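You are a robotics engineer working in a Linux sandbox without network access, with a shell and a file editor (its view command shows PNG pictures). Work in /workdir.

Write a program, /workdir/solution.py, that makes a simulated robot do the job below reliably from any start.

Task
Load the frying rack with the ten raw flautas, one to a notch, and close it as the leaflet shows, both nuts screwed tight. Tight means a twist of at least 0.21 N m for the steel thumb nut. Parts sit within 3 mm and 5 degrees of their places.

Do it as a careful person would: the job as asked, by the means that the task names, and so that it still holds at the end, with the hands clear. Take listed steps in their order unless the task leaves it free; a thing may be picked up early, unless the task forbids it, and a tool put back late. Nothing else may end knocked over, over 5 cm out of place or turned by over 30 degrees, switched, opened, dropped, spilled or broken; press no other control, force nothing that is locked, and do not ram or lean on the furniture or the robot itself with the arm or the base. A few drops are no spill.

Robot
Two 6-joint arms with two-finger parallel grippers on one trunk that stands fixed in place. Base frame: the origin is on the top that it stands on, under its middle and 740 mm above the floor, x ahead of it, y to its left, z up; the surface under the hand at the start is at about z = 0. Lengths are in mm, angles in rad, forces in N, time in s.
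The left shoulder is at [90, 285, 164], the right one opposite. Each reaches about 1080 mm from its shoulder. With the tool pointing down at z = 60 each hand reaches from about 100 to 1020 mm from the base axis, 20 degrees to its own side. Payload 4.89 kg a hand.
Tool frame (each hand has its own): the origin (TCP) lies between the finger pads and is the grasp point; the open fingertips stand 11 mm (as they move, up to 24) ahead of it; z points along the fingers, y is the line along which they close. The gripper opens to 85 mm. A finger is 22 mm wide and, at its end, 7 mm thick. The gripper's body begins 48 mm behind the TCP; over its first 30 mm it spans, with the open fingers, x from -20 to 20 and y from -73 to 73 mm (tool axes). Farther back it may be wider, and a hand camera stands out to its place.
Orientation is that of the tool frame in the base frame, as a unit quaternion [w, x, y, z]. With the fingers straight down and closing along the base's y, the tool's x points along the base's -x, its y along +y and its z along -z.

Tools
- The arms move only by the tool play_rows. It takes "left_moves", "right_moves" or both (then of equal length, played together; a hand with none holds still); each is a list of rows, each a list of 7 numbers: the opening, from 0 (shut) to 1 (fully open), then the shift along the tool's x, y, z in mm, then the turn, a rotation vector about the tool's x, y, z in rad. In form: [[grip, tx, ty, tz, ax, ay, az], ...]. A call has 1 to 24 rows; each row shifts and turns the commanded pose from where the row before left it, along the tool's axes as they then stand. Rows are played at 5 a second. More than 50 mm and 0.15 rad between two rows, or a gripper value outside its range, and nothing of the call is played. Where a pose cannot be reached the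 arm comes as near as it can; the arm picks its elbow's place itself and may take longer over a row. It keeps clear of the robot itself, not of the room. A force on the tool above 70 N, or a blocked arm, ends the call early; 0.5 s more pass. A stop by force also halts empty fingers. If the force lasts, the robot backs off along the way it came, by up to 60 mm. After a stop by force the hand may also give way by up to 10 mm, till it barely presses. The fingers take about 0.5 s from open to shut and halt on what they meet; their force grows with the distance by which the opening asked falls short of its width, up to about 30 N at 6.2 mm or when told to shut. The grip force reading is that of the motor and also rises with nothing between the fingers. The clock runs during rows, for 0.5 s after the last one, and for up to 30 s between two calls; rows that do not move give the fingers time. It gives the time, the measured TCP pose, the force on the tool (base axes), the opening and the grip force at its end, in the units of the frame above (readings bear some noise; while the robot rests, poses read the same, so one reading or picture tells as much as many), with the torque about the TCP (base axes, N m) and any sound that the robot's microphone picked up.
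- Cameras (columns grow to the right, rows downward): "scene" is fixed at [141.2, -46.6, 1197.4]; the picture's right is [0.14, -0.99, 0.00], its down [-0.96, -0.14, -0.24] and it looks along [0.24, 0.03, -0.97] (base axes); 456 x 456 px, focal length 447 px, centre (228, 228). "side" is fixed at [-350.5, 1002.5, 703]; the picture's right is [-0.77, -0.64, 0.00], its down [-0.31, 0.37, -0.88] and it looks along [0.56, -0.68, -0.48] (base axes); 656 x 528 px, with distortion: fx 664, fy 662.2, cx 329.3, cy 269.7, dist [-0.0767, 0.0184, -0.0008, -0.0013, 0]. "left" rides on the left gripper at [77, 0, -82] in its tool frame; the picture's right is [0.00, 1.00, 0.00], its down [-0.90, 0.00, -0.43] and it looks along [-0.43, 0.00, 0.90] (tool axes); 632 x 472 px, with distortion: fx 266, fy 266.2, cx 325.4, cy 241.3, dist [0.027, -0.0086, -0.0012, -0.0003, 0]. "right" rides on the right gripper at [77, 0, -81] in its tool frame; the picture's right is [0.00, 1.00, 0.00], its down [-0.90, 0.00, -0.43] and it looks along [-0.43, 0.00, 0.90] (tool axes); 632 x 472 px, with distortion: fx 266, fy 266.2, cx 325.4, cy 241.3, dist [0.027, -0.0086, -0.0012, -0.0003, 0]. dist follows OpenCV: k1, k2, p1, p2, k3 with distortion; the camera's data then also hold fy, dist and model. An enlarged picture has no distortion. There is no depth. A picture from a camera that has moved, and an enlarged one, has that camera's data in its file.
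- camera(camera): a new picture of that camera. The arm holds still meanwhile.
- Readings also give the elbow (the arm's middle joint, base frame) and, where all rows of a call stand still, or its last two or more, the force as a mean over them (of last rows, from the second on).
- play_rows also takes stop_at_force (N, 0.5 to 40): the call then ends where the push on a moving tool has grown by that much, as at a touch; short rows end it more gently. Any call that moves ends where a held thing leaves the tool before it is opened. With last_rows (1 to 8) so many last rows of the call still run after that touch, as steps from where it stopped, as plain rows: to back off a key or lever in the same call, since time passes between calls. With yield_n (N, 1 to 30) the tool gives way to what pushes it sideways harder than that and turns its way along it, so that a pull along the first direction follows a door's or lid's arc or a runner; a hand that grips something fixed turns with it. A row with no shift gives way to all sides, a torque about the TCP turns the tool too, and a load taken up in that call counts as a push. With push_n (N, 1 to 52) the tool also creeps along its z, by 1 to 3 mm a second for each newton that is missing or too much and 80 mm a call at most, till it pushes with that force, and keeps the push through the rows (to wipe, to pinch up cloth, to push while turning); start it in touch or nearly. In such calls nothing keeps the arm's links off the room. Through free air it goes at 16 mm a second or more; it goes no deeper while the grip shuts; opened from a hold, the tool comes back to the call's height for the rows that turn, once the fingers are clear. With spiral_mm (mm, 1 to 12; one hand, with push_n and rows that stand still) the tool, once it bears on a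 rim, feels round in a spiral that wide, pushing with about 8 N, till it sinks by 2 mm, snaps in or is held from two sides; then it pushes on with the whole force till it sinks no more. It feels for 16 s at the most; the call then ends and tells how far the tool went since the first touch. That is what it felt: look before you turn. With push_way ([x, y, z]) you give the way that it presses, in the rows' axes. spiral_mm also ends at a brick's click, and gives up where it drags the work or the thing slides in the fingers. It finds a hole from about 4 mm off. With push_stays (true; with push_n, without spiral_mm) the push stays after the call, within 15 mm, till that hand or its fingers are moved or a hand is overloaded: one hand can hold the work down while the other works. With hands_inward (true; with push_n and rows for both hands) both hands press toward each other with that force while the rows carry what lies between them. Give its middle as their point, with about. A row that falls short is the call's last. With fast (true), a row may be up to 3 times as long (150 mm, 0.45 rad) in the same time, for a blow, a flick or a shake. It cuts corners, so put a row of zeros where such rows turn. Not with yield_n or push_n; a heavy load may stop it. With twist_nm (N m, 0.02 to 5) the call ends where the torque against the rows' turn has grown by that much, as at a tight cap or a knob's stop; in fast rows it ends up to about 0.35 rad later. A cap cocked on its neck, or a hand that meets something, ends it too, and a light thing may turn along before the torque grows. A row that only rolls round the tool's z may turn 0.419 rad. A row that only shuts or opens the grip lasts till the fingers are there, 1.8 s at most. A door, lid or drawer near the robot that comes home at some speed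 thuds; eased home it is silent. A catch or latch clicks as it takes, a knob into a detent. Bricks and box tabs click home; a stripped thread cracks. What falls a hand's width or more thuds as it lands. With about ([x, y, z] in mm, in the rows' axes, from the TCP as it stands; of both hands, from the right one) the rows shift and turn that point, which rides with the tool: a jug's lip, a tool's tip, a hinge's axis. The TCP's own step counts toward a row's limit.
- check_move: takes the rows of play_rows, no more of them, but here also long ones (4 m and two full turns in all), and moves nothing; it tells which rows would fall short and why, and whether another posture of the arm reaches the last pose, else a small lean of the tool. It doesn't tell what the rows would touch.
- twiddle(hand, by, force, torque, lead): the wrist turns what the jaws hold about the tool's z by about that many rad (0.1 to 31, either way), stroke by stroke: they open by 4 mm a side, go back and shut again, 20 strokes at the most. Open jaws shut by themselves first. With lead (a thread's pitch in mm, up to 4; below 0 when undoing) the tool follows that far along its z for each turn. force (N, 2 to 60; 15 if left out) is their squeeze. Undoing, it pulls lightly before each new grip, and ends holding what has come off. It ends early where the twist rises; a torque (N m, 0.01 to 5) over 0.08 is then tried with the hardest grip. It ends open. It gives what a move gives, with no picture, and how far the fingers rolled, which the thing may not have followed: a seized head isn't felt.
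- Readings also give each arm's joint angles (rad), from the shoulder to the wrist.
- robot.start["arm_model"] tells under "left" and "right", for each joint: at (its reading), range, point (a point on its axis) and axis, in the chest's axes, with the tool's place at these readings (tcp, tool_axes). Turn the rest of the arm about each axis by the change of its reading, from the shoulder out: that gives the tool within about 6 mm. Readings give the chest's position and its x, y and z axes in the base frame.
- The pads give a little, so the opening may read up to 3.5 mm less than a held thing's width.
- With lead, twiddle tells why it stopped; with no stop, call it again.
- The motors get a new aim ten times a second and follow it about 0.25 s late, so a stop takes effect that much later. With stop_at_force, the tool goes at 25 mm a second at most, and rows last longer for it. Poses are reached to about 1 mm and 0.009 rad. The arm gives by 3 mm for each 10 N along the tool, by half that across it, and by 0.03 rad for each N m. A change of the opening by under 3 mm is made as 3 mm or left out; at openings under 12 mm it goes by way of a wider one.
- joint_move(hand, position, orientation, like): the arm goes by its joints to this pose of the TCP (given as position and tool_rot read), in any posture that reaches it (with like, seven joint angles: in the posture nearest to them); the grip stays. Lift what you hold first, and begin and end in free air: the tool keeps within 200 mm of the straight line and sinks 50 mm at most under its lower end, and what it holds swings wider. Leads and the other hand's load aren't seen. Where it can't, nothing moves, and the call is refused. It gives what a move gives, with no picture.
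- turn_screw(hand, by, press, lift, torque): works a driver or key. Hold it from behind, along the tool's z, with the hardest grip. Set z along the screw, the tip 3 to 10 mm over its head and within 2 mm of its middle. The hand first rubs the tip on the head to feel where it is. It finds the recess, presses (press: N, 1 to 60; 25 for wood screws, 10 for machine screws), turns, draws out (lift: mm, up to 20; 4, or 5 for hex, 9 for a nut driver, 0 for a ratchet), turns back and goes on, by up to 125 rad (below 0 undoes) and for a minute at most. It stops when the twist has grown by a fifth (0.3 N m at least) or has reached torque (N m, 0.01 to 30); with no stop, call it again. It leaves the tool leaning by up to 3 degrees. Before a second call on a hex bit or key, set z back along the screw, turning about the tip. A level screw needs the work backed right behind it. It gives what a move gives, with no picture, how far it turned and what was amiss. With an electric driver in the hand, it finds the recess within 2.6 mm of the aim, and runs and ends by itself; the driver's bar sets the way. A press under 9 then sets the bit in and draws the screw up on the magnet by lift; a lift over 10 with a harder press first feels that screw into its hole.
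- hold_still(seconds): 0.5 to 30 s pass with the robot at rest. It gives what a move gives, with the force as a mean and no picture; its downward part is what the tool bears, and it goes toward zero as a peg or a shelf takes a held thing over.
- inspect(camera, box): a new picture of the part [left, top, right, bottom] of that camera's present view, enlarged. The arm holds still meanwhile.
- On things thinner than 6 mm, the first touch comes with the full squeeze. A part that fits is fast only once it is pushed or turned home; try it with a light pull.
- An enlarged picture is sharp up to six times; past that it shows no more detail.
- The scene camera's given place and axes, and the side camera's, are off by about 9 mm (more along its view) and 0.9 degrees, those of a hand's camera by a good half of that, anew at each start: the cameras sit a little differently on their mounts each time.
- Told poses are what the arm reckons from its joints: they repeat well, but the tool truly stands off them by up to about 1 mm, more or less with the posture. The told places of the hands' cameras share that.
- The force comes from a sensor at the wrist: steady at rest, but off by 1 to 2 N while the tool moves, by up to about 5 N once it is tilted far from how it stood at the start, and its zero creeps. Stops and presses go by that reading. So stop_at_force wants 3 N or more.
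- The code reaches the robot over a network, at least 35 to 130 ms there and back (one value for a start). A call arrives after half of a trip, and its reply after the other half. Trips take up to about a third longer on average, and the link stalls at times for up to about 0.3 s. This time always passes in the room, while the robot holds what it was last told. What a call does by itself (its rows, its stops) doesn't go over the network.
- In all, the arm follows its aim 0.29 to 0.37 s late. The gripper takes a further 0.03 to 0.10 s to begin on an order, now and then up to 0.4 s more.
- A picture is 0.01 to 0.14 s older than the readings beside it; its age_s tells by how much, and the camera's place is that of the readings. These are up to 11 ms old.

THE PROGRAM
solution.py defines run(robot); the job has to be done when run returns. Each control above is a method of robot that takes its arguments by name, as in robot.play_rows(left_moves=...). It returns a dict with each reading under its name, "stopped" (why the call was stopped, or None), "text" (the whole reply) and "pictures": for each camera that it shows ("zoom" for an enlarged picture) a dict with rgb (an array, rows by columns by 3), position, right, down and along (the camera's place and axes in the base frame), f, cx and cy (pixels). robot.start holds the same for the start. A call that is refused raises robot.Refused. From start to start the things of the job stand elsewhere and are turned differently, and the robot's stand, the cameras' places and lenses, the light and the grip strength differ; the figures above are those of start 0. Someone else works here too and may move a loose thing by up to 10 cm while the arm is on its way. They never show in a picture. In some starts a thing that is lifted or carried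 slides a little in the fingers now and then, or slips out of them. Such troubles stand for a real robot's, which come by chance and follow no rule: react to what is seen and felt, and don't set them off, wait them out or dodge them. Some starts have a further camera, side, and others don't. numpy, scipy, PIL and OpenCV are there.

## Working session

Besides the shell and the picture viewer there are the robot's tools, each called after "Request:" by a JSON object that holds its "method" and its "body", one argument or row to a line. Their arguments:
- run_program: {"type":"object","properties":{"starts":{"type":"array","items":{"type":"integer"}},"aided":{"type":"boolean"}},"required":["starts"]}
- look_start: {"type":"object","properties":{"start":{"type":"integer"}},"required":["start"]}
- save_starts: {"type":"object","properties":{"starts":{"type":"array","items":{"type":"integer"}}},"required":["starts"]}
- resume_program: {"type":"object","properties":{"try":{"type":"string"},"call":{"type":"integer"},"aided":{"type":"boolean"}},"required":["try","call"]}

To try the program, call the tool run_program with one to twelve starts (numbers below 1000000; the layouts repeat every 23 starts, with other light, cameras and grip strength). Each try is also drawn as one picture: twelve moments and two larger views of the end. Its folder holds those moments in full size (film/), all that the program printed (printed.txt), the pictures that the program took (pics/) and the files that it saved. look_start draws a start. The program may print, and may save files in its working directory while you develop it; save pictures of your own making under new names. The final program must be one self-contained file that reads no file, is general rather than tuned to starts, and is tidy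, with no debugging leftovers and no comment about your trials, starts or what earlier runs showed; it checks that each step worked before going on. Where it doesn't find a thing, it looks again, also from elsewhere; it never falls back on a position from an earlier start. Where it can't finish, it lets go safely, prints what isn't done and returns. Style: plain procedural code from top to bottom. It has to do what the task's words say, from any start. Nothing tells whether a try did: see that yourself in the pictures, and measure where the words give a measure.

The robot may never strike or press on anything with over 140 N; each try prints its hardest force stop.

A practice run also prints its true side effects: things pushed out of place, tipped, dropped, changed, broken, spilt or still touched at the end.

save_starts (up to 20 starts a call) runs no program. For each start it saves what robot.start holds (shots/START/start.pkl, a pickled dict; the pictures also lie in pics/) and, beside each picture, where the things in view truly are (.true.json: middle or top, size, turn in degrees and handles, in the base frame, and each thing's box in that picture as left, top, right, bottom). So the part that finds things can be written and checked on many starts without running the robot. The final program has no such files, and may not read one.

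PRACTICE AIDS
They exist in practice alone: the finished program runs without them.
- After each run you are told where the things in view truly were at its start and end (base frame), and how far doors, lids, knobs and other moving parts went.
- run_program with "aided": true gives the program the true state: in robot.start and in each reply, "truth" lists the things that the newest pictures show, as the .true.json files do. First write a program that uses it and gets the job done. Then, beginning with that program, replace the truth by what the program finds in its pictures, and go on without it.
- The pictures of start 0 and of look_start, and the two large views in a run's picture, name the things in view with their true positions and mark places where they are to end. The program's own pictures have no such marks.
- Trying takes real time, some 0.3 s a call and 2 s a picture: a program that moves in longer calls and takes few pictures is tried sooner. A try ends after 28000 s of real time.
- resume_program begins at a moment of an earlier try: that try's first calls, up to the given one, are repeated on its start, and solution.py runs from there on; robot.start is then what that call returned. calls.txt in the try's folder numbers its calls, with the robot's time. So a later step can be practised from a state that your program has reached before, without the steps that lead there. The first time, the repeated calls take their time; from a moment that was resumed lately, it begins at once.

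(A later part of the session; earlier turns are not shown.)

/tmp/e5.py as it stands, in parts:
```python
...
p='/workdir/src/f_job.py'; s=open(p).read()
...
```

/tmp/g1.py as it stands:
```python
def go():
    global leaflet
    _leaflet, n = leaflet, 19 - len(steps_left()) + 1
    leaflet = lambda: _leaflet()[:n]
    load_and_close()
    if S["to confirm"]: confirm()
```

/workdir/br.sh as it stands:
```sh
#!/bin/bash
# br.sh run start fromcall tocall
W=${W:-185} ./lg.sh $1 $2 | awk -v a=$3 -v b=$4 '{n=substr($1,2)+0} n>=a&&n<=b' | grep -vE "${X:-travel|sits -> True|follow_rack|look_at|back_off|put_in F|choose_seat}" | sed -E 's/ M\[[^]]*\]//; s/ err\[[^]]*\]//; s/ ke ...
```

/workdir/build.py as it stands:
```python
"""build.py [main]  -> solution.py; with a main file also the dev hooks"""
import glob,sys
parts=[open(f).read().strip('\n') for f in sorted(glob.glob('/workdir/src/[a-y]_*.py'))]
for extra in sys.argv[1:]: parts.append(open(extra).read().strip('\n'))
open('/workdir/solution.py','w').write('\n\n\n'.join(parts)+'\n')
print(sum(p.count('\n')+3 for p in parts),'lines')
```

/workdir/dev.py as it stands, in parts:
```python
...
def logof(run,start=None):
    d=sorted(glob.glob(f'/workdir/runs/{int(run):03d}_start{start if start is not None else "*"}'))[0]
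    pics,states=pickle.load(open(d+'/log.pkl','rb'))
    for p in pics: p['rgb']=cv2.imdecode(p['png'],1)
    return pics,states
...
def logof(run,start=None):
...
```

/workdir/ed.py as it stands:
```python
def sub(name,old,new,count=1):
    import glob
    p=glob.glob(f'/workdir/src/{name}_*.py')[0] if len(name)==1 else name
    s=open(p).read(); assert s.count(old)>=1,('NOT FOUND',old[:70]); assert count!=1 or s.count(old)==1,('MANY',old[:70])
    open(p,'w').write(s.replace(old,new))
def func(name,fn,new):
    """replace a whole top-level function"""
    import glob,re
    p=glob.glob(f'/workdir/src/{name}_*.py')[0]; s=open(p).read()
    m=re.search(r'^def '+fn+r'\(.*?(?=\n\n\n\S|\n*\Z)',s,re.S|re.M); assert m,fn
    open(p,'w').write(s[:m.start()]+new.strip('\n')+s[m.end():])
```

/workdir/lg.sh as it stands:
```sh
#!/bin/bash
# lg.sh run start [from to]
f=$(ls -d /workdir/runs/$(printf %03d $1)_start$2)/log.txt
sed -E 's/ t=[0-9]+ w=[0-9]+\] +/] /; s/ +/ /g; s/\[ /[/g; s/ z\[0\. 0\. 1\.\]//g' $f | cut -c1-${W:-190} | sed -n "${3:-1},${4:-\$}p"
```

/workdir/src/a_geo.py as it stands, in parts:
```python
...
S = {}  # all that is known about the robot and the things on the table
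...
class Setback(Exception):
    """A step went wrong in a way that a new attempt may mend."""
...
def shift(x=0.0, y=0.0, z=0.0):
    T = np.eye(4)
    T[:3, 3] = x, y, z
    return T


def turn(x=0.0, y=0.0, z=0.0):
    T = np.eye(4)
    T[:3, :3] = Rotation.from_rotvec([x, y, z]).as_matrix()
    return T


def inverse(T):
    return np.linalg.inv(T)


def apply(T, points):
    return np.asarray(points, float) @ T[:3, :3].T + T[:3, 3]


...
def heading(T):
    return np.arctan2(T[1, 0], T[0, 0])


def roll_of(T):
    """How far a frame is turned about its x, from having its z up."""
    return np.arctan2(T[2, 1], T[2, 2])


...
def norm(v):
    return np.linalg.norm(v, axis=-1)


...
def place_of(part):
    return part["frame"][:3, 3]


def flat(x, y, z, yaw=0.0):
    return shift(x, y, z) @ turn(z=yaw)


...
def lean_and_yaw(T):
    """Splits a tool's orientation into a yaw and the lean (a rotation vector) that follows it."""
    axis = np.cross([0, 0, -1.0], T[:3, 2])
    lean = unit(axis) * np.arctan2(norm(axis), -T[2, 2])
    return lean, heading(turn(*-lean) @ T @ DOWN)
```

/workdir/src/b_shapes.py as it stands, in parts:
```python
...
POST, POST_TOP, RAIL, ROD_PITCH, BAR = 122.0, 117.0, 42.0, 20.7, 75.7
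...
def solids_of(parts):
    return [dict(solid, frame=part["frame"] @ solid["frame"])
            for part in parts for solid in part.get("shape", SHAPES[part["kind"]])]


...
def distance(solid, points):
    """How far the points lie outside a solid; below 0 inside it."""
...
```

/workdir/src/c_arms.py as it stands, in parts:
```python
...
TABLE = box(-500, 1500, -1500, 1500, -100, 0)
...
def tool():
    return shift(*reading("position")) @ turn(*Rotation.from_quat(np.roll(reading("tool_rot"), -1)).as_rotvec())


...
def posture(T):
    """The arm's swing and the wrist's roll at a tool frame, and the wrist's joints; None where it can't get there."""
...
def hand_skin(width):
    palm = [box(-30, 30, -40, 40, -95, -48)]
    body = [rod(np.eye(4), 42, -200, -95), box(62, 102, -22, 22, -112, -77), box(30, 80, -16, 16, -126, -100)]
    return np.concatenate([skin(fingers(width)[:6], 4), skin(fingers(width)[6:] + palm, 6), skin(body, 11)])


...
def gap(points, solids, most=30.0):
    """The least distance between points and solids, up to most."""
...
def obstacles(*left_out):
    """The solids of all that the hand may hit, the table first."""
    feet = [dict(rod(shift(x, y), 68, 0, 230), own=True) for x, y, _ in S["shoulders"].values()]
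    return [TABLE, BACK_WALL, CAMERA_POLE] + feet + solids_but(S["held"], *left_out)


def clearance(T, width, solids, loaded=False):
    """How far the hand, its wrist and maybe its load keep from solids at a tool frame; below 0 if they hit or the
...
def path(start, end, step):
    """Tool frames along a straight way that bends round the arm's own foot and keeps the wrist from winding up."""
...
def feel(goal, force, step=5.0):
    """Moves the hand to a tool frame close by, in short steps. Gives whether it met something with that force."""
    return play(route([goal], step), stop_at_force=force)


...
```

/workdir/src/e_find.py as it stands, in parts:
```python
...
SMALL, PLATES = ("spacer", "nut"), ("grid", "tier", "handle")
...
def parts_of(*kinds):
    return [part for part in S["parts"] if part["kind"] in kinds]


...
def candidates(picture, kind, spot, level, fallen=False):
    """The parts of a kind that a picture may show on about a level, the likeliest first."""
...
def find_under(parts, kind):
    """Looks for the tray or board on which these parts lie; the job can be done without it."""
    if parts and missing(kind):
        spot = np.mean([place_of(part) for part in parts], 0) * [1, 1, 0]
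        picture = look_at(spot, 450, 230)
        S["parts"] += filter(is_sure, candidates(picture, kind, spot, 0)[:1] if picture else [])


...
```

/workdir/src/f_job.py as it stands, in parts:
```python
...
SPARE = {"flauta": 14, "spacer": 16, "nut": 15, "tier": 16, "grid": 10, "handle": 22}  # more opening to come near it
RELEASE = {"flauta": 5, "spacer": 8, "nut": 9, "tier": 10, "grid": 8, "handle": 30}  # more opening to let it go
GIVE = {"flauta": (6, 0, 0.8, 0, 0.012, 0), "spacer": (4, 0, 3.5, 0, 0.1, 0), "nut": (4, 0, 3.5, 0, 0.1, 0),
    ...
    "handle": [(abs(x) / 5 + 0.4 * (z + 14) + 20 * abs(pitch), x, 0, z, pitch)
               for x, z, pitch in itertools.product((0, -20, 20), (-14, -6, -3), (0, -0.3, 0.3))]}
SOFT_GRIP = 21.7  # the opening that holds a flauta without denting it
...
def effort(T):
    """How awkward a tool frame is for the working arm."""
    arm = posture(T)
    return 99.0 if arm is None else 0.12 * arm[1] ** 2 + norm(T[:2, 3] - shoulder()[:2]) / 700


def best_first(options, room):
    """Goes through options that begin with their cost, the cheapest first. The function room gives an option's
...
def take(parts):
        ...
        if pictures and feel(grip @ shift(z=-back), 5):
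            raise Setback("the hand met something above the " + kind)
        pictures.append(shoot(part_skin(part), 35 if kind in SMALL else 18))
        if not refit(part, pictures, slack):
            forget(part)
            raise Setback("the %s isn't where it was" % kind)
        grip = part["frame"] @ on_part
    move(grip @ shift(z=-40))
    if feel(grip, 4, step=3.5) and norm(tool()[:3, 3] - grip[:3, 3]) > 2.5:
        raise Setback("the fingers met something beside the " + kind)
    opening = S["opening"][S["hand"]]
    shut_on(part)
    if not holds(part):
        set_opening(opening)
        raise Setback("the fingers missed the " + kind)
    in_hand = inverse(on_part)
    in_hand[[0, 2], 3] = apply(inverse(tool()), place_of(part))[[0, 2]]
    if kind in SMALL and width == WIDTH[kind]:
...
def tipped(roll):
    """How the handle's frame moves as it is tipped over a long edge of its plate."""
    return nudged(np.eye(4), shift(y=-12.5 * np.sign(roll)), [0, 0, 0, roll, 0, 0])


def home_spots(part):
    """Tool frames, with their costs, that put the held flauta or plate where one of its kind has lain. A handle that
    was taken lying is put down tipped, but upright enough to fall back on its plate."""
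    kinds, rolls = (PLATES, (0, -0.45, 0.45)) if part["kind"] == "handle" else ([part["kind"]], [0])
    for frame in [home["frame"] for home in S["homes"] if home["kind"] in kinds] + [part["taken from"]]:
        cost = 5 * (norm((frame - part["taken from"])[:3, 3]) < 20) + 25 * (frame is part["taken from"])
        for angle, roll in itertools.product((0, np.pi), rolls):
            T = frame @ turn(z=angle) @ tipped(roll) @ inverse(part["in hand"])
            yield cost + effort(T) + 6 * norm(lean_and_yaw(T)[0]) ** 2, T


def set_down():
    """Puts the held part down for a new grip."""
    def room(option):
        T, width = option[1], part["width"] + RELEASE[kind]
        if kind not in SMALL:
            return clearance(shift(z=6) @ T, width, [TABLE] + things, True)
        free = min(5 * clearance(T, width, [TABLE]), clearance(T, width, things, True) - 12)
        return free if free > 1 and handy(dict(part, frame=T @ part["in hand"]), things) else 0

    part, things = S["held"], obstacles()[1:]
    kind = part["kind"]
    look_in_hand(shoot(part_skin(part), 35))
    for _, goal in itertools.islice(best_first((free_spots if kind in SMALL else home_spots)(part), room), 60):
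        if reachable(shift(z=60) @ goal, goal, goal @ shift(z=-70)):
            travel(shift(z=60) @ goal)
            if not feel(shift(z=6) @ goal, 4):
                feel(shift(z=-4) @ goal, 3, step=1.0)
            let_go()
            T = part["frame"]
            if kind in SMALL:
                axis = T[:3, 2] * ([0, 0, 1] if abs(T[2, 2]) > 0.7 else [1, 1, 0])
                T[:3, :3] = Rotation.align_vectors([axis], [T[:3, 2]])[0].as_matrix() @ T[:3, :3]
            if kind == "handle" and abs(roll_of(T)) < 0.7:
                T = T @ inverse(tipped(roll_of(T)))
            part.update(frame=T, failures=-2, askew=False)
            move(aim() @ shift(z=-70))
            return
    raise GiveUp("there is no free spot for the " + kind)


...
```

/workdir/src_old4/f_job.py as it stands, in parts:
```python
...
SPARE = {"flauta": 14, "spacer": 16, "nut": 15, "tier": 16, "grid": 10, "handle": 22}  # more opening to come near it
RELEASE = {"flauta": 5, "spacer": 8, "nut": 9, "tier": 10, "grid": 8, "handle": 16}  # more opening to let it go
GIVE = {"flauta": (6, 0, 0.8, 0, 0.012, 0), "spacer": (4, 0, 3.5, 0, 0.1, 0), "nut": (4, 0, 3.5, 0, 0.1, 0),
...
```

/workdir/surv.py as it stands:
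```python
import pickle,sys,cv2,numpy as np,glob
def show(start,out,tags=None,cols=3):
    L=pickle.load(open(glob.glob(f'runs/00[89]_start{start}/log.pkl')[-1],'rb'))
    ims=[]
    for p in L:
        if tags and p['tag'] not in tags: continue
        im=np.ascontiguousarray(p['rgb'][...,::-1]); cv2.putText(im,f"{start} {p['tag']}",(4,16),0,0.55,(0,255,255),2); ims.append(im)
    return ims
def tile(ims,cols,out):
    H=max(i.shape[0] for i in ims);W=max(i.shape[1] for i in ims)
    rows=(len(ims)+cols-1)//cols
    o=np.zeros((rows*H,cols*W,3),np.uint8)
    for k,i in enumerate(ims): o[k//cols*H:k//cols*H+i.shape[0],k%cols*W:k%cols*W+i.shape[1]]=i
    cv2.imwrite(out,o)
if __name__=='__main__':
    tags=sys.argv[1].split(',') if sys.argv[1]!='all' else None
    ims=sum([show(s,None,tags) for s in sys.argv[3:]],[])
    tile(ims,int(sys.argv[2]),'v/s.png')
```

```bash
cd /workdir; X="sits -> True|follow_rack|look_at|put_in F" ./br.sh 30 166 600 800 | cut -c1-175 | head -120
```

```text
[672] ==== FILL handle [0. 0. 89.5]
[675] travel -> T[532.4 -221.3 347.4] yaw0.40 lean[-0.1 0.23]
[676] candidates -> handle 8: [479. -245. 18.]0.88 [479. -220. 18.]0.54 [511. -245. 21.]0.45 [479. -267. 17.]0.40 [492. -237. 19.]0.37 [492. -253. 19.]0.35 [492. -254. 16.]0.3
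[679] travel -> T[544.4 -279.8 248. ] yaw-0.50 lean[0.15 0.28]
[680] note handle[479.2 -245.1 18.5] yaw-89.8 z[-1. -0. -0.05] L0.88 -> True ['handle[479.5 -245.1 22.2] yaw-89.8 z[-1. -0. -0.08] L0.79', 'handle[479.5 -245.3 22.1] yaw-89.8 
[681] set_opening -> 40 None at [544.8 -279.9 248.8] F[-0.2 -0.3 1.2] w40.0 g0.1
[682] choose_grip -> right [handle[479. -245.1 19.1] yaw-89.8 z[-1. -0. -0.05] L0.77, T[403.4 -245.3 36.5] yaw1.57 lean[0. 0.], 18]
[684] travel -> T[403.4 -245.3 166.5] yaw1.57 lean[0. 0.]
[685] refit -> True [pic2] handle[479.3 -244.2 20.4] yaw-89.9 z[-1. -0. -0.05] L0.71
[686] feel -> False at [403. -244.1 84.2] F[0.3 0.3 -0.1] w40.0 g0.1
[687] refit -> True [pic2, pic3] handle[479.2 -244.2 20.6] yaw-89.9 z[-1. -0. -0.05] L0.68
[689] feel -> False at [403.8 -244.2 38. ] F[0.6 0.5 0.1] w40.0 g0.0
[690] set_opening -> 0 None at [403.7 -244.2 38. ] F[-0.6 0.5 0.9] w18.0 g27.9
[691] choose_seat -> None
[691] set_down
[692] look_in_hand -> True pic4 [0.17 -75.63 17.19] rot[1. 999. 47.]
[695] travel -> T[300.5 -244.9 162. ] yaw1.57 lean[0. 1.17]
[696] feel -> False at [300.6 -244.9 108.3] F[-1.8 -2.9 -0.4] w18.0 g27.9
[697] feel -> True at [300.2 -244.6 101.4] F[-1.5 -2.8 -0.2] w18.0 g27.5
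[698] set_opening -> 48 None at [301.3 -245.1 101.4] F[-1.3 -3.1 3.4] w48.4 g0.0
[699] ==== FILL handle [0. 0. 89.5]
[700] set_opening -> 40 None at [365.4 -244.9 128.7] F[-1.4 -3. 2.8] w40.3 g0.1
[701] choose_grip -> right [handle[316.4 -245.1 19.6] yaw-89.8 z[0. -0. 1.] L0.68, T[316.4 -245.3 105.3] yaw1.57 lean[0. 0.], 18]
[703] travel -> T[316.4 -245.6 235.3] yaw1.57 lean[0. 0.]
[704] refit -> False [pic5] handle[316.4 -245.1 19.6] yaw-89.8 z[0. -0. 1.] L0.68
[704] forget handle[316.4 -245.1 19.6] yaw-89.8 z[0. -0. 1.] L0.68
[704] back_off
[704] ==== FILL handle [0. 0. 89.5]
[707] travel -> T[363. -211.8 347.4] yaw0.60 lean[-0.14 0.21]
[708] candidates -> handle 8: [299. -246. 27.]0.79 [299. -246. 27.]0.79 [220. -247. 25.]0.58 [305. -220. 20.]0.40 [305. -220. 21.]0.39 [300. -268. 29.]0.35 [291. -233. 6.]0.32
[711] travel -> T[413.3 -277. 237.2] yaw-0.27 lean[0.14 0.5 ]
[712] note handle[299.4 -246.4 26.9] yaw-89.9 z[-1. -0. -0.05] L0.79 -> True ['handle[301.6 -246.3 33.9] yaw-89.8 z[-0.98 -0. -0.22] L0.74', 'handle[301. -246.5 34. ] yaw-89.9
[717] choose_grip -> right [handle[301.6 -246.3 33.9] yaw-89.8 z[-0.98 -0. -0.22] L0.74, T[224.4 -239.5 33.9] yaw1.54 lean[-0.3 -0.2], 18]
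[719] travel -> T[199.6 -201.2 155.6] yaw1.54 lean[-0.3 -0.2]
[720] refit -> True [pic8] handle[302.6 -245.9 31.8] yaw-89.9 z[-0.97 -0. -0.22] L0.73
[721] feel -> False at [215.8 -225.1 74.1] F[0.7 0.8 -0.7] w40.3 g0.0
[722] refit -> True [pic8, pic9] handle[302.6 -245.8 32.1] yaw-90.0 z[-0.97 -0. -0.23] L0.72
[724] feel -> False at [225.6 -238.8 30.6] F[0.4 0.2 -0.8] w40.3 g0.1
[725] set_opening -> 0 None at [225.1 -238.5 31.6] F[-1.8 -0.3 5.7] w18.0 g27.9
[726] choose_seat -> None
[726] set_down
[727] look_in_hand -> True pic10 [2.22 -75.89 16.35] rot[-8. 1000. 22.]
[731] travel -> T[296.5 -238.4 161. ] yaw1.77 lean[-0.37 1.1 ]
[732] feel -> False at [296. -238.5 106.4] F[-1.5 -3. -0.8] w18.0 g27.3
[733] feel -> True at [296.5 -238.1 100.2] F[-1.8 -2.9 -0.6] w18.0 g27.5
[734] set_opening -> 48 None at [296.5 -238.1 100.2] F[-1.4 -3. 2.5] w48.0 g0.0
[735] ==== FILL handle [0. 0. 89.5]
[736] set_opening -> 40 None at [357.4 -217.8 127.7] F[-1.9 -2.6 1.7] w40.0 g0.2
[737] choose_grip -> right [handle[315.3 -244.8 19.4] yaw-89.8 z[0. -0. 1.] L0.72, T[315.3 -244.9 105.1] yaw1.57 lean[0. 0.], 18]
[739] travel -> T[315.3 -244.9 235.1] yaw1.57 lean[0. 0.]
[740] refit -> False [pic11] handle[315.3 -244.8 19.4] yaw-89.8 z[0. -0. 1.] L0.72
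[740] forget handle[315.3 -244.8 19.4] yaw-89.8 z[0. -0. 1.] L0.72
[740] back_off
[740] ==== FILL handle [0. 0. 89.5]
[743] travel -> T[361.9 -211.4 347.4] yaw0.60 lean[-0.14 0.21]
[744] candidates -> handle 8: [297. -246. 27.]0.79 [297. -246. 28.]0.79 [227. -246. 25.]0.53 [296. -271. 15.]0.38 [296. -219. 14.]0.33 [289. -234. 10.]0.32 [289. -234. 10.]0.3
[747] travel -> T[410.9 -275.6 237.7] yaw-0.27 lean[0.14 0.5 ]
[748] note handle[296.7 -245.8 27.5] yaw-89.9 z[-1. -0. -0.05] L0.79 -> True ['handle[299.2 -245.9 32.5] yaw-89.9 z[-0.97 -0. -0.22] L0.76', 'handle[298.2 -246. 31.7] yaw-89.9
[752] choose_grip -> right [handle[296.7 -245.8 30. ] yaw-89.9 z[-1. -0. -0.05] L0.72, T[221. -226. 36.4] yaw1.57 lean[0. -0.], 18]
[754] travel -> T[221. -226. 166.4] yaw1.57 lean[0. -0.]
[755] refit -> True [pic14] handle[298.3 -246.3 28.5] yaw-89.9 z[-1. -0. -0.05] L0.63
[756] feel -> False at [222.8 -226.5 79.3] F[0.2 0.2 -0.1] w40.0 g0.0
[757] refit -> True [pic14, pic15] handle[298.1 -246.6 30.4] yaw-89.8 z[-1. -0. -0.05] L0.53
[759] feel -> False at [222.9 -226.7 36.6] F[0.8 0.2 -0.1] w40.0 g0.0
[760] set_opening -> 0 None at [222.9 -226.6 36.9] F[0.4 1. 0.9] w18.0 g27.9
[761] choose_seat -> None
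[761] set_down
[762] look_in_hand -> True pic16 [20.12 -74.51 5.55] rot[1. 988. 155.]
[765] travel -> T[298. -225. 158.6] yaw1.57 lean[-0. 1.28]
[766] feel -> False at [298.7 -225.5 104.3] F[-1.8 -2.8 0. ] w18.0 g27.5
[767] feel -> True at [298.6 -226. 97.8] F[-1.7 -3.3 0.2] w18.0 g27.7
[768] set_opening -> 48 None at [298.5 -225.9 97.8] F[-2. -3.4 3.4] w48.4 g0.1
[769] ==== FILL handle [0. 0. 89.5]
[770] set_opening -> 40 None at [365.7 -225.5 117.4] F[-2. -3.2 3. ] w40.3 g0.1
[771] choose_grip -> right [handle[316. -246.3 19.5] yaw-89.9 z[-0. 0. 1.] L0.53, T[316. -246.1 105.2] yaw-1.57 lean[-0. -0.], 18]
[774] travel -> T[316. -245.7 235.2] yaw-1.57 lean[-0. -0.]
[775] refit -> False [pic17] handle[316. -246.3 19.5] yaw-89.9 z[-0. 0. 1.] L0.53
[775] forget handle[316. -246.3 19.5] yaw-89.9 z[-0. 0. 1.] L0.53
[775] back_off
[775] ==== FILL handle [0. 0. 89.5]
[778] travel -> T[362.7 -213.1 347.4] yaw0.60 lean[-0.14 0.21]
[779] candidates -> handle 8: [300. -245. 28.]0.80 [300. -245. 28.]0.80 [224. -246. 24.]0.54 [300. -221. 28.]0.34 [299. -222. 12.]0.34 [286. -257. 8.]0.29 [300. -255. 29.]0.23
[782] travel -> T[413.6 -275.5 237.9] yaw-0.27 lean[0.14 0.5 ]
[783] note handle[299.6 -245.2 27.6] yaw-89.9 z[-1. -0. -0.05] L0.80 -> True ['handle[301.2 -245.5 32.9] yaw-89.9 z[-0.99 -0. -0.15] L0.79', 'handle[301.2 -245.6 32.9] yaw-89.
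[784] choose_grip -> right [handle[301.2 -245.5 32.9] yaw-89.9 z[-0.99 -0. -0.15] L0.79, T[226.4 -245.7 42.3] yaw1.57 lean[0. 0.], 18]
[786] travel -> T[226.4 -245.7 172.3] yaw1.57 lean[0. 0.]
[787] refit -> True [pic20] handle[300.9 -246.2 33.8] yaw-90.0 z[-0.99 -0. -0.15] L0.68
[788] feel -> False at [226.2 -245.1 87.3] F[0.4 0.2 0.3] w40.3 g0.1
[789] refit -> True [pic20, pic21] handle[301.4 -246. 32.9] yaw-89.8 z[-0.99 -0. -0.17] L0.61
[791] feel -> False at [226.3 -246. 42.8] F[0.7 0.1 -0.1] w40.3 g0.1
[792] set_opening -> 0 None at [226.5 -245.9 43.7] F[-0.9 -0.3 3.8] w15.5 g27.6
[793] STOP stopped in row 3 (right hand): the held thing left the tool; the commanded pose is now the measured one [226.1 -245.8 78.3] [0.6 0. -0.2]
[793] back_off
[793] forget handle[301.1 -245.8 67.8] yaw-90.0 z[-0.98 0. -0.17] L0.61
[795] ==== FILL handle [0. 0. 89.5]
[798] travel -> T[346.8 -211.3 347.4] yaw0.63 lean[-0.15 0.2 ]
[799] candidates -> handle 8: [298. -246. 26.]0.79 [226. -246. 21.]0.54 [285. -255. 13.]0.38 [285. -255. 13.]0.38 [298. -220. 14.]0.38 [285. -235. 9.]0.36 [285. -234. 8.]0.34 
```

View /workdir/runs/030_start166/film.png

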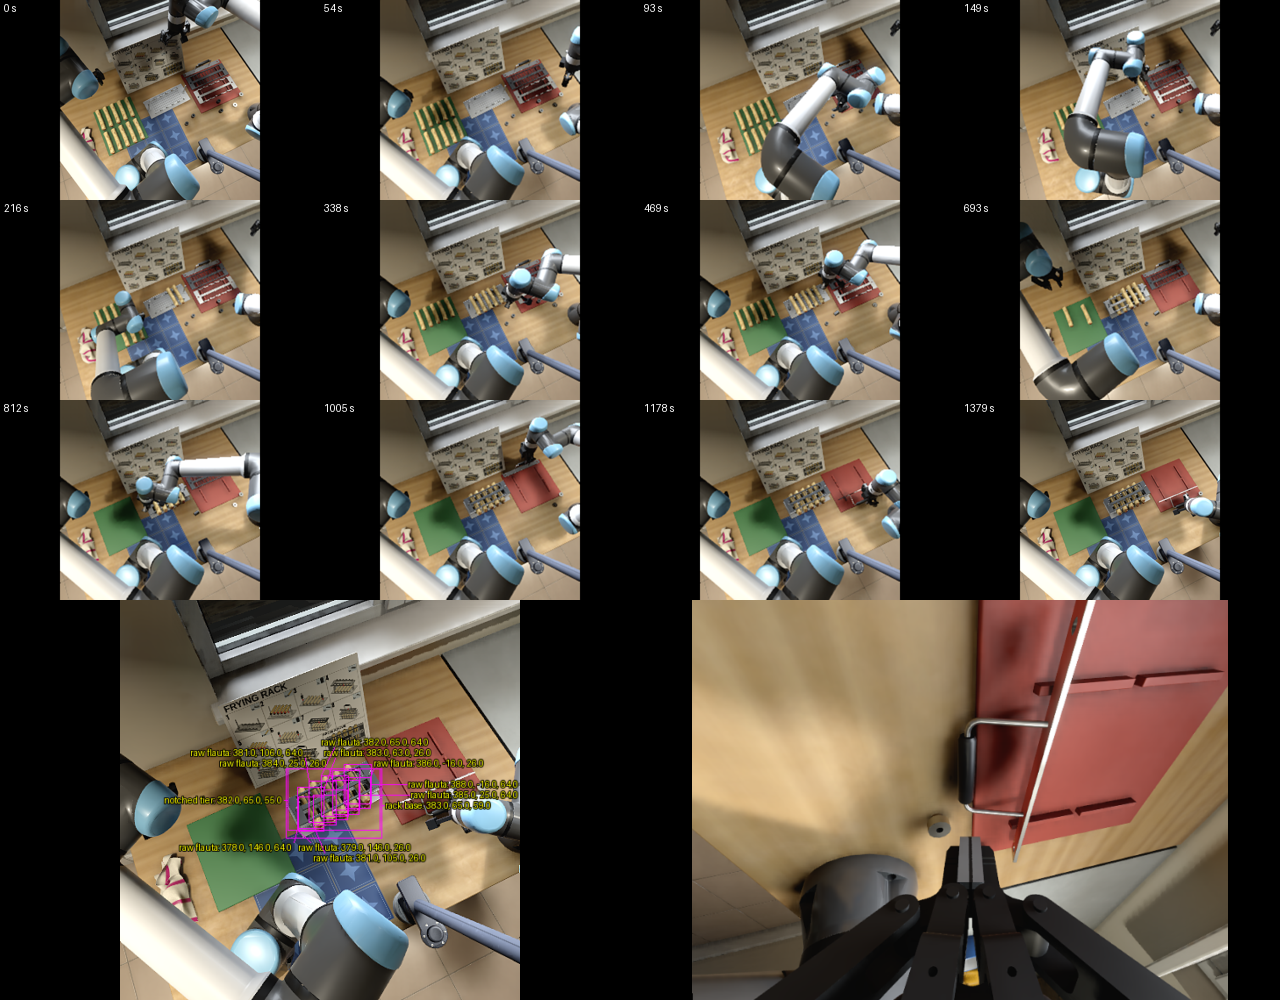

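```bash
cd /workdir; W=230 ./lg.sh 30 166 | grep -E "^\[(68[6-9]|69[0-9]|700|72[4-9]|73[0-6])\]" | grep -E "feel|set_open"; W=200 ./lg.sh 30 166 | awk '{n=substr($1,2)+0} n>=789&&n<=860' | grep -E "choose_grip|refit|set_opening -> 0|STOP|note" | cut -c1-170; cat show.py
```

```text
[686] feel -> False at [403. -244.1 84.2] F[0.3 0.3 -0.1] M[-0.03 0.04 0.04] w40.0 g0.1 err[-0.67 0.26 1.41]
[689] feel -> False at [403.8 -244.2 38. ] F[0.6 0.5 0.1] M[-0.08 0.1 0.02] w40.0 g0.0 err[0.17 0.15 -0.01]
[690] set_opening -> 0 None at [403.7 -244.2 38. ] F[-0.6 0.5 0.9] M[-0.26 0.11 -0.02] w18.0 g27.9
[696] feel -> False at [300.6 -244.9 108.3] F[-1.8 -2.9 -0.4] M[0.11 -0.44 -0.41] w18.0 g27.9 err[0.11 0.04 0.32]
[697] feel -> True at [300.2 -244.6 101.4] F[-1.5 -2.8 -0.2] M[0.11 -0.44 -0.41] w18.0 g27.5 err[-0.29 0.34 3.42]
[698] set_opening -> 48 None at [301.3 -245.1 101.4] F[-1.3 -3.1 3.4] M[0.11 -0.45 -0.44] w48.4 g0.0
[700] set_opening -> 40 None at [365.4 -244.9 128.7] F[-1.4 -3. 2.8] M[0.11 -0.39 -0.45] w40.3 g0.1
[724] feel -> False at [225.6 -238.8 30.6] F[0.4 0.2 -0.8] M[-0.06 0.03 0. ] w40.3 g0.1 err[0.19 -0.17 -0.32]
[725] set_opening -> 0 None at [225.1 -238.5 31.6] F[-1.8 -0.3 5.7] M[0.05 0.12 -0.03] w18.0 g27.9
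[732] feel -> False at [296. -238.5 106.4] F[-1.5 -3. -0.8] M[0.24 -0.35 -0.35] w18.0 g27.3 err[-0.51 -0.15 -0.56]
[733] feel -> True at [296.5 -238.1 100.2] F[-1.8 -2.9 -0.6] M[0.24 -0.39 -0.31] w18.0 g27.5 err[-0.01 0.25 3.24]
[734] set_opening -> 48 None at [296.5 -238.1 100.2] F[-1.4 -3. 2.5] M[0.22 -0.35 -0.34] w48.0 g0.0
[736] set_opening -> 40 None at [357.4 -217.8 127.7] F[-1.9 -2.6 1.7] M[0.16 -0.28 -0.28] w40.0 g0.2
[789] refit -> True [pic20, pic21] handle[301.4 -246. 32.9] yaw-89.8 z[-0.99 -0. -0.17] L0.61
[792] set_opening -> 0 None at [226.5 -245.9 43.7] F[-0.9 -0.3 3.8] M[-0.05 0.22 0.01] w15.5 g27.6
[793] STOP stopped in row 3 (right hand): the held thing left the tool; the commanded pose is now the measured one [226.1 -245.8 78.3] [0.6 0. -0.2]
[803] note handle[298.4 -245.7 26.5] yaw-90.0 z[-1. 0. -0.05] L0.79 -> True ['handle[299.8 -245.8 33.8] yaw-90.0 z[-0.99 0. -0.15] L0.76', 'handle[299.8 -245.8 33.8] yaw-
[805] choose_grip -> right [handle[299.8 -245.8 33.8] yaw-90.0 z[-0.99 0. -0.15] L0.76, T[225. -245.8 43.1] yaw1.57 lean[0. -0.], 18]
[808] refit -> True [pic24] handle[299.2 -246.4 33.9] yaw-90.0 z[-0.99 0. -0.16] L0.70
[810] refit -> True [pic24, pic25] handle[299.1 -246.6 34.6] yaw-90.0 z[-0.99 0. -0.17] L0.60
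[813] STOP stopped in row 2 (right hand): the held thing left the tool; the commanded pose is now the measured one [224.3 -245.4 49.7] [0.8 0.4 1. ]
[813] set_opening -> 0 None at [224.3 -245.4 49.7] F[0.8 0.4 1. ] M[-0.04 0.03 0.01] w0.0 g22.9
[817] choose_grip -> right [handle[299.1 -246.6 34.6] yaw-90.0 z[-0.99 0. -0.17] L0.60, T[224.4 -246.6 40.1] yaw1.57 lean[0. -0.], 18]
[821] refit -> True [pic26] handle[296.1 -245.9 34.6] yaw-89.8 z[-0.99 -0. -0.17] L0.70
[823] refit -> True [pic26, pic27] handle[296.1 -245.9 34.5] yaw-89.7 z[-0.99 -0.01 -0.16] L0.59
[826] set_opening -> 0 None at [221.3 -247.4 43.4] F[-0.1 0.3 2.8] M[-0.05 0.15 0.02] w16.1 g28.3
[827] STOP stopped in row 3 (right hand): the held thing left the tool; the commanded pose is now the measured one [220.9 -247.3 81.5] [0.5 0.4 -0.1]
[837] note handle[292. -245. 27.4] yaw-89.9 z[-1. -0. -0.05] L0.80 -> True ['handle[294.1 -245.1 33.4] yaw-89.9 z[-0.97 -0. -0.22] L0.74', 'handle[293.4 -245.3 33.1] yaw-
[839] choose_grip -> right [handle[293.4 -245.3 33.1] yaw-89.9 z[-0.99 -0. -0.15] L0.78, T[222.2 -245.3 39. ] yaw1.57 lean[0. 0.2], 18]
[842] refit -> True [pic30] handle[293.2 -244.7 32.6] yaw-90.0 z[-0.99 -0. -0.15] L0.57
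[844] refit -> True [pic30, pic31] handle[293.2 -244.2 32.7] yaw-90.1 z[-0.99 0. -0.15] L0.56
[847] set_opening -> 0 None at [220.9 -243.8 38.9] F[-0.7 -0.1 0.6] M[0.06 -0.05 0. ] w17.7 g27.7
"""show.py run start cols n n n...  -> v/s.png with the state AFTER each picture (next picture's state) overlaid; suffix r = raw"""
exec(open('/workdir/dev.py').read())
run,start,cols,*ns=sys.argv[1:]
pics,states=logof(run,start); ims=[]
for n in ns:
    p=pics[int(n.rstrip('r'))]; enter(p)
    if n.endswith('r'): ims.append(overlay(p,[],text=n)); continue
    im=None; parts=[q for q in S['parts'] if in_view(p,project(p,place_of(q)),-150)]
    im=overlay(p,[],text=n)
    for q in parts:
        oth=solids_but(q); pts,w=seen_outline(p,q,oth)
        if len(pts)<3: continue
        ok=abs(match(p,q,pts,w)[1])<1.7*leeway(p,q)
        for uv,o in zip(project(p,pts),ok): cv2.circle(im,tuple(int(round(v)) for v in uv),1,(0,255,0) if o else (255,0,255),-1)
    ims.append(im)
tile(ims,int(cols),'v/s.png')
```

```bash
cd /workdir; cat > /tmp/e3.py <<'E'
import sys; sys.path.insert(0,'/workdir')
from ed import *
sub('f','(0, -0.45, 0.45)) if part["kind"] == "handle"','(0, -0.15, 0.15)) if part["kind"] == "handle"')
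sub('f','''itertools.product((0, -20, 20), (-14, -6, -3), (0, -0.3, 0.3))]}''','''itertools.product((0, -20, 20), (-10, -3), (0, -0.3, 0.3))]}''')
sub('f','''    if feel(grip, 4, step=3.5) and norm(tool()[:3, 3] - grip[:3, 3]) > 2.5:
        raise Setback("the fingers met something beside the " + kind)''','''    if feel(grip @ shift(z=4 * (kind == "handle")), 4, step=3.5) and (inverse(grip) @ tool())[2, 3] < -2.5:
        raise Setback("the fingers met something beside the " + kind)''')
sub('f','''abs(roll_of(T)) < 0.7:''','''abs(roll_of(T)) < 0.3:''')
E
python3 /tmp/e3.py
cat > /tmp/h6.py <<'E'
exec(open('/workdir/dev.py').read())
for run,start in [(28,166),(28,164),(28,165),(28,167),(27,160),(27,161),(27,162),(27,163)]:
    _,states=logof(run,start); st=states[min(states)]
    S.clear(); S.update(st); S['hand']='right'
    h=parts_of('handle')[0]; S['parts']=[p for p in S['parts'] if p['kind'] in('base','tray','board','nut','handle')]; S['held']=h
    out=[]
    for s in (1,-1):
        h['in hand']=shift(0,-s*75.6,17.2)@turn(y=np.pi)@turn(x=-s*1.618)
        assert abs(apply(h['in hand'],[0,0,BAR])[1])<1,apply(h['in hand'],[0,0,BAR])
        h['taken from']=shift(0,0,500); things=obstacles()[1:]
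        out.append([(round(c,1),T[:3,3].round().tolist(),round(lean_and_yaw(T)[0][1],2),round(clearance(shift(z=6)@T,48,[TABLE]+things,True),1)) for c,T in home_spots(h) if c<45 and clearance(shift(z=6)@T,48,[TABLE]+things,True)>1])
    print(start,place_of(h).round(),[[tuple(map(lambda v: v if isinstance(v,list) else float(v),o)) for o in sorted(x)[:3]] for x in out])
E
python3 /tmp/h6.py
```

```text
166 [ 494. -245.    8.] [[], []]
164 [ 497. -241.    7.] [[], []]
165 [ 493. -246.    8.] [[], []]
167 [ 493. -245.    8.] [[], []]Traceback (most recent call last):
  File "/tmp/h6.py", line 5, in <module>
    h=parts_of('handle')[0]; S['parts']=[p for p in S['parts'] if p['kind'] in('base','tray','board','nut','handle')]; S['held']=h
      ~~~~~~~~~~~~~~~~~~^^^
IndexError: list index out of range
```

```bash
cd /workdir; cat > /tmp/h7.py <<'E'
exec(open('/workdir/dev.py').read())
for run,start in [(28,166),(28,164)]:
    _,states=logof(run,start); st=states[min(states)]
    S.clear(); S.update(st); S['hand']='right'
    h=parts_of('handle')[0]; S['parts']=[p for p in S['parts'] if p['kind'] in('base','tray','board','nut','handle')]; S['held']=h
    for s in (1,-1):
        h['in hand']=shift(0,-s*75.6,17.2)@turn(y=np.pi)@turn(x=-s*1.618)
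        h['taken from']=shift(0,0,500); things=obstacles()[1:]
        for c,T in home_spots(h):
            if T[2,3]>300 or norm(lean_and_yaw(T)[0])>1.5: continue
            T=shift(z=6)@T; a=posture(T)
            print(start,s,round(c,1),T[:3,3].round(),lean_and_yaw(T)[0].round(2),None if a is None else (round(a[1],2),a[2].round().tolist(),round(gap(apply(T,hand_skin(48)),[TABLE]+things),1),round(gap(a[2],[TABLE]+[x for x in things if 'own' not in x],92)-62,1)))
E
python3 /tmp/h7.py
```

```text
166 1 13.8 [ 430. -245.  104.] [0.   1.47 0.  ] (np.float64(-1.56), [[671.0, -245.0, 129.0], [661.0, -246.0, 228.0], [670.0, -379.0, 228.0]], np.float64(-68.1), np.float64(-142.6))
166 1 13.8 [ 412. -245.  104.] [-0.   -1.47 -0.  ] (np.float64(1.6), [[171.0, -245.0, 129.0], [161.0, -248.0, 29.0], [201.0, -375.0, 29.0]], 30.0, np.float64(-56.5))
166 1 13.7 [ 325. -245.  105.] [0.   1.47 0.  ] (np.float64(-1.56), [[565.0, -245.0, 130.0], [555.0, -246.0, 229.0], [566.0, -379.0, 229.0]], np.float64(26.3), np.float64(-48.2))
166 1 13.7 [ 306. -245.  105.] [-0.   -1.47 -0.  ] (np.float64(1.65), [[66.0, -245.0, 130.0], [55.0, -253.0, 31.0], [138.0, -358.0, 31.0]], 30.0, np.float64(-31.2))
166 1 13.9 [ 503. -245.   92.] [0.   1.47 0.  ] (np.float64(-1.56), [[744.0, -245.0, 117.0], [733.0, -246.0, 217.0], [741.0, -379.0, 217.0]], np.float64(-138.2), np.float64(-212.7))
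166 1 13.9 [ 484. -245.   92.] [-0.   -1.47 -0.  ] (np.float64(1.59), [[244.0, -245.0, 117.0], [233.0, -247.0, 18.0], [261.0, -377.0, 18.0]], np.float64(18.4), np.float64(-54.7))
166 -1 13.8 [ 412. -245.  104.] [-0.   -1.47 -0.  ] (np.float64(-1.54), [[171.0, -245.0, 129.0], [161.0, -248.0, 29.0], [201.0, -375.0, 29.0]], 30.0, np.float64(-56.5))
166 -1 13.8 [ 430. -245.  104.] [0.   1.47 0.  ] (np.float64(1.58), [[671.0, -245.0, 129.0], [661.0, -246.0, 228.0], [670.0, -379.0, 228.0]], np.float64(-68.1), np.float64(-142.6))
166 -1 13.6 [ 306. -245.  105.] [-0.   -1.47 -0.  ] (np.float64(-1.49), [[66.0, -245.0, 130.0], [55.0, -253.0, 31.0], [138.0, -358.0, 31.0]], 30.0, np.float64(-31.2))
166 -1 13.7 [ 325. -245.  105.] [0.   1.47 0.  ] (np.float64(1.58), [[565.0, -245.0, 130.0], [555.0, -246.0, 229.0], [566.0, -379.0, 229.0]], np.float64(26.3), np.float64(-48.2))
166 -1 13.9 [ 484. -245.   92.] [-0.   -1.47 -0.  ] (np.float64(-1.55), [[244.0, -245.0, 117.0], [233.0, -247.0, 18.0], [261.0, -377.0, 18.0]], np.float64(18.4), np.float64(-54.7))
166 -1 13.9 [ 503. -245.   92.] [0.   1.47 0.  ] (np.float64(1.58), [[744.0, -245.0, 117.0], [733.0, -246.0, 217.0], [741.0, -379.0, 217.0]], np.float64(-138.2), np.float64(-212.7))
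164 1 13.8 [ 433. -242.  103.] [-0.02  1.47  0.  ] (np.float64(-1.56), [[674.0, -239.0, 128.0], [664.0, -240.0, 228.0], [674.0, -373.0, 228.0]], np.float64(-71.0), np.float64(-145.5))
164 1 13.8 [ 415. -242.  103.] [ 0.02 -1.47  0.  ] (np.float64(1.6), [[174.0, -245.0, 128.0], [164.0, -248.0, 29.0], [203.0, -376.0, 29.0]], 30.0, np.float64(-47.6))
164 1 13.7 [ 328. -243.  104.] [-0.02  1.47  0.  ] (np.float64(-1.56), [[569.0, -241.0, 129.0], [558.0, -242.0, 229.0], [570.0, -375.0, 229.0]], np.float64(23.3), np.float64(-51.2))
164 1 13.7 [ 309. -244.  104.] [ 0.02 -1.47  0.  ] (np.float64(1.65), [[69.0, -246.0, 129.0], [59.0, -254.0, 30.0], [139.0, -360.0, 30.0]], 30.0, np.float64(-32.0))
164 1 13.9 [ 506. -241.   91.] [-0.02  1.47  0.  ] (np.float64(-1.56), [[747.0, -239.0, 116.0], [736.0, -239.0, 216.0], [746.0, -373.0, 216.0]], np.float64(-141.4), np.float64(-216.0))
164 1 13.9 [ 488. -241.   91.] [ 0.02 -1.47  0.  ] (np.float64(1.59), [[247.0, -244.0, 116.0], [237.0, -246.0, 17.0], [264.0, -377.0, 17.0]], np.float64(18.4), np.float64(-54.7))
164 -1 13.8 [ 415. -242.  103.] [ 0.02 -1.47  0.  ] (np.float64(-1.54), [[174.0, -245.0, 128.0], [164.0, -248.0, 29.0], [203.0, -376.0, 29.0]], 30.0, np.float64(-47.6))
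164 -1 13.8 [ 433. -242.  103.] [-0.02  1.47  0.  ] (np.float64(1.58), [[674.0, -239.0, 128.0], [664.0, -240.0, 228.0], [674.0, -373.0, 228.0]], np.float64(-71.0), np.float64(-145.5))
164 -1 13.6 [ 309. -244.  104.] [ 0.02 -1.47  0.  ] (np.float64(-1.5), [[69.0, -246.0, 129.0], [59.0, -254.0, 30.0], [139.0, -360.0, 30.0]], 30.0, np.float64(-32.0))
164 -1 13.7 [ 328. -243.  104.] [-0.02  1.47  0.  ] (np.float64(1.58), [[569.0, -241.0, 129.0], [558.0, -242.0, 229.0], [570.0, -375.0, 229.0]], np.float64(23.3), np.float64(-51.2))
164 -1 13.9 [ 488. -241.   91.] [ 0.02 -1.47  0.  ] (np.float64(-1.55), [[247.0, -244.0, 116.0], [237.0, -246.0, 17.0], [264.0, -377.0, 17.0]], np.float64(18.4), np.float64(-54.7))
164 -1 13.9 [ 506. -241.   91.] [-0.02  1.47  0.  ] (np.float64(1.58), [[747.0, -239.0, 116.0], [736.0, -239.0, 216.0], [746.0, -373.0, 216.0]], np.float64(-141.4), np.float64(-216.0))
```

```bash
cd /workdir; cat > /tmp/e4.py <<'E'
import sys; sys.path.insert(0,'/workdir')
from ed import *
func('f','home_spots','''
def handle_spots(part):
    """Tool frames, with their costs, that stand the held handle on the table or the tray. One that was taken lying is
    put down a little tipped, and falls back on its plate."""
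    ground = [TABLE] + solids_of(parts_of("tray"))
    for x, y, z, yaw in itertools.product(range(200, 480, 30), range(-480, 60, 30), (0, 8, 20), np.arange(16) * np.pi / 8):
        frame = flat(x, y, z, yaw)
        feet = apply(frame, [[along, across, 0] for along in (-85, 85) for across in (-12, 12)])
        if abs(np.min([distance(solid, feet) for solid in ground], 0)).max() < 3:
            for roll in (0, -0.15, 0.15):
                T = frame @ tipped(roll) @ inverse(part["in hand"])
                yield effort(T) + 6 * norm(lean_and_yaw(T)[0]) ** 2 + np.hypot(x - 350, y + 250) / 100, T


def home_spots(part):
    """Tool frames, with their costs, that put the held flauta, tier or grid where one of its kind has lain."""
    for frame in [home["frame"] for home in S["homes"] if home["kind"] == part["kind"]] + [part["taken from"]]:
        cost = 5 * (norm((frame - part["taken from"])[:3, 3]) < 20) + 25 * (frame is part["taken from"])
        for angle in (0, np.pi):
            T = frame @ turn(z=angle) @ inverse(part["in hand"])
            yield cost + effort(T) + 6 * norm(lean_and_yaw(T)[0]) ** 2, T
''')
sub('f','''    for _, goal in itertools.islice(best_first((free_spots if kind in SMALL else home_spots)(part), room), 60):''',
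'''    spots_for = free_spots if kind in SMALL else handle_spots if kind == "handle" else home_spots
    for _, goal in itertools.islice(best_first(spots_for(part), room), 60):''')
sub('f','"grid": 8, "handle": 30}','"grid": 8, "handle": 16}')
E
python3 /tmp/e4.py
cat > /tmp/h6.py <<'E'
exec(open('/workdir/dev.py').read())
for run,start in [(28,166),(28,164),(25,151),(25,152),(25,144)]:
    _,states=logof(run,start); st=states[sorted(states)[2]]
    S.clear(); S.update(st); S['hand']='right'
    h=parts_of('handle')[0]; S['parts']=[p for p in S['parts'] if p['kind'] in('base','tray','board','nut','handle')]; S['held']=h
    for s in (1,-1):
        h['in hand']=shift(0,-s*75.6,17.2)@turn(y=np.pi)@turn(x=-s*1.618)
        things=obstacles()[1:]; t=time.time()
        room=lambda o: clearance(shift(z=6)@o[1],34,[TABLE]+things,True)
        for c,T in itertools.islice(best_first(handle_spots(h),room),2):
            a=posture(T); print(start,s,round(c,1),T[:3,3].round(),lean_and_yaw(T)[0].round(2),'roll %.2f'%a[1],a[2].round().tolist(),'room %.1f'%room((0,T)),'%.1fs'%(time.time()-t),[place_of(p).round() for p in parts_of('tray')])
E
python3 /tmp/h6.py
```

```text
166 1 13.8 [ 350. -249.   87.] [1.47 0.   0.  ] roll -1.45 [[350.0, -490.0, 112.0], [338.0, -480.0, 210.0], [252.0, -582.0, 210.0]] room 3.5 4.3s [array([ 364., -245.,    2.])]
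166 1 13.8 [ 354. -249.   87.] [1.36 0.56 0.  ] roll -1.49 [[446.0, -471.0, 112.0], [434.0, -465.0, 211.0], [372.0, -583.0, 211.0]] room 3.5 4.3s [array([ 364., -245.,    2.])]
166 -1 13.7 [ 346. -231.   87.] [-1.36 -0.56 -0.  ] roll 1.36 [[254.0, -9.0, 112.0], [238.0, -27.0, 209.0], [337.0, -117.0, 209.0]] room 3.5 4.3s [array([ 364., -245.,    2.])]
166 -1 13.8 [ 346. -261.   87.] [-1.36 -0.56 -0.  ] roll 1.33 [[254.0, -39.0, 112.0], [236.0, -58.0, 208.0], [330.0, -152.0, 208.0]] room 3.5 4.8s [array([ 364., -245.,    2.])]
164 1 13.8 [ 350. -249.   87.] [1.47 0.   0.  ] roll -1.45 [[350.0, -490.0, 112.0], [338.0, -480.0, 210.0], [252.0, -582.0, 210.0]] room 4.5 3.2s [array([ 367., -243.,    1.])]
164 1 13.8 [ 354. -249.   87.] [1.36 0.56 0.  ] roll -1.49 [[446.0, -471.0, 112.0], [434.0, -465.0, 211.0], [372.0, -583.0, 211.0]] room 4.5 3.3s [array([ 367., -243.,    1.])]
164 -1 13.7 [ 346. -231.   87.] [-1.36 -0.56 -0.  ] roll 1.36 [[254.0, -9.0, 112.0], [238.0, -27.0, 209.0], [337.0, -117.0, 209.0]] room 4.5 3.5s [array([ 367., -243.,    1.])]
164 -1 13.8 [ 354. -231.   87.] [-1.36  0.56  0.  ] roll 1.50 [[446.0, -9.0, 112.0], [435.0, -16.0, 211.0], [508.0, -128.0, 211.0]] room 4.5 3.8s [array([ 367., -243.,    1.])]
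151 1 14.1 [ 350. -219.   79.] [1.47 0.   0.  ] roll -1.43 [[350.0, -460.0, 104.0], [335.0, -450.0, 202.0], [259.0, -559.0, 202.0]] room 6.0 3.0s [array([ 363., -395.,    3.])]
151 1 14.2 [ 320. -219.   79.] [1.47 0.   0.  ] roll -1.45 [[320.0, -460.0, 104.0], [308.0, -450.0, 202.0], [223.0, -553.0, 202.0]] room 6.0 3.1s [array([ 363., -395.,    3.])]
151 -1 14.1 [ 350. -201.   79.] [-1.47  0.    0.  ] roll 1.46 [[350.0, 40.0, 104.0], [339.0, 30.0, 203.0], [431.0, -67.0, 203.0]] room 6.0 3.2s [array([ 363., -395.,    3.])]
151 -1 14.2 [ 320. -201.   79.] [-1.47  0.    0.  ] roll 1.47 [[320.0, 40.0, 104.0], [310.0, 30.0, 203.0], [406.0, -63.0, 203.0]] room 6.0 3.4s [array([ 363., -395.,    3.])]
152 1 13.9 [ 354. -231.   87.] [-1.36  0.56  0.  ] roll -1.64 [[446.0, -9.0, 112.0], [435.0, -16.0, 211.0], [508.0, -128.0, 211.0]] room 3.5 4.6s [array([ 363., -245.,    2.])]
152 1 13.9 [ 354. -279.   87.] [1.36 0.56 0.  ] roll -1.50 [[446.0, -501.0, 112.0], [435.0, -494.0, 211.0], [365.0, -608.0, 211.0]] room 3.5 4.7s [array([ 363., -245.,    2.])]
152 -1 13.8 [ 354. -231.   87.] [-1.36  0.56  0.  ] roll 1.50 [[446.0, -9.0, 112.0], [435.0, -16.0, 211.0], [508.0, -128.0, 211.0]] room 3.5 4.7s [array([ 363., -245.,    2.])]
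152 -1 13.8 [ 346. -261.   87.] [-1.36 -0.56 -0.  ] roll 1.33 [[254.0, -39.0, 112.0], [236.0, -58.0, 208.0], [330.0, -152.0, 208.0]] room 3.5 4.8s [array([ 363., -245.,    2.])]
144 1 13.8 [ 350. -249.   87.] [1.47 0.   0.  ] roll -1.45 [[350.0, -490.0, 112.0], [338.0, -480.0, 210.0], [252.0, -582.0, 210.0]] room 3.8 3.8s [array([ 363., -245.,    2.])]
144 1 13.8 [ 354. -249.   87.] [1.36 0.56 0.  ] roll -1.49 [[446.0, -471.0, 112.0], [434.0, -465.0, 211.0], [372.0, -583.0, 211.0]] room 3.8 3.9s [array([ 363., -245.,    2.])]
144 -1 13.7 [ 346. -231.   87.] [-1.36 -0.56 -0.  ] roll 1.36 [[254.0, -9.0, 112.0], [238.0, -27.0, 209.0], [337.0, -117.0, 209.0]] room 3.8 4.2s [array([ 363., -245.,    2.])]
144 -1 13.8 [ 350. -231.   87.] [-1.47  0.    0.  ] roll 1.45 [[350.0, 10.0, 112.0], [338.0, -0.0, 210.0], [426.0, -101.0, 210.0]] room 3.8 4.4s [array([ 363., -245.,    2.])]
```

```bash
cd /workdir; cat > /tmp/e5.py <<'E'
import sys; sys.path.insert(0,'/workdir')
from ed import *
sub('e','''        S["parts"] += filter(is_sure, candidates(picture, kind, spot, 0)[:1] if picture else [])''',
'''        for part in filter(is_sure, candidates(picture, kind, spot, 0)[:1] if picture else []):
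            S["parts"].append(dict(part, frame=flat(*place_of(part)[:2], 0, heading(part["frame"]))))''')
E
python3 /tmp/e5.py; sed -i 's/n + 260/n + 110/' resm.py; python3 resm.py /tmp/g1.py 28:166:672 28:165:717 28:167:347
```

```text
1860 lines
28:166:672 ([493.9, -244.7, 209.3], 'right', 672) {'handle'} 13 []
28:165:717 ([387.4, -193.2, 230.8], 'right', 717) {'grid'} 13 [('handle', array([ 493., -246.,    8.]))]
28:167:347 ([314.7, -30.0, 234.7], 'right', 347) {'tier'} 13 [('grid', array([ 420., -245.,   21.])), ('handle', array([ 493., -245.,    8.]))]
```

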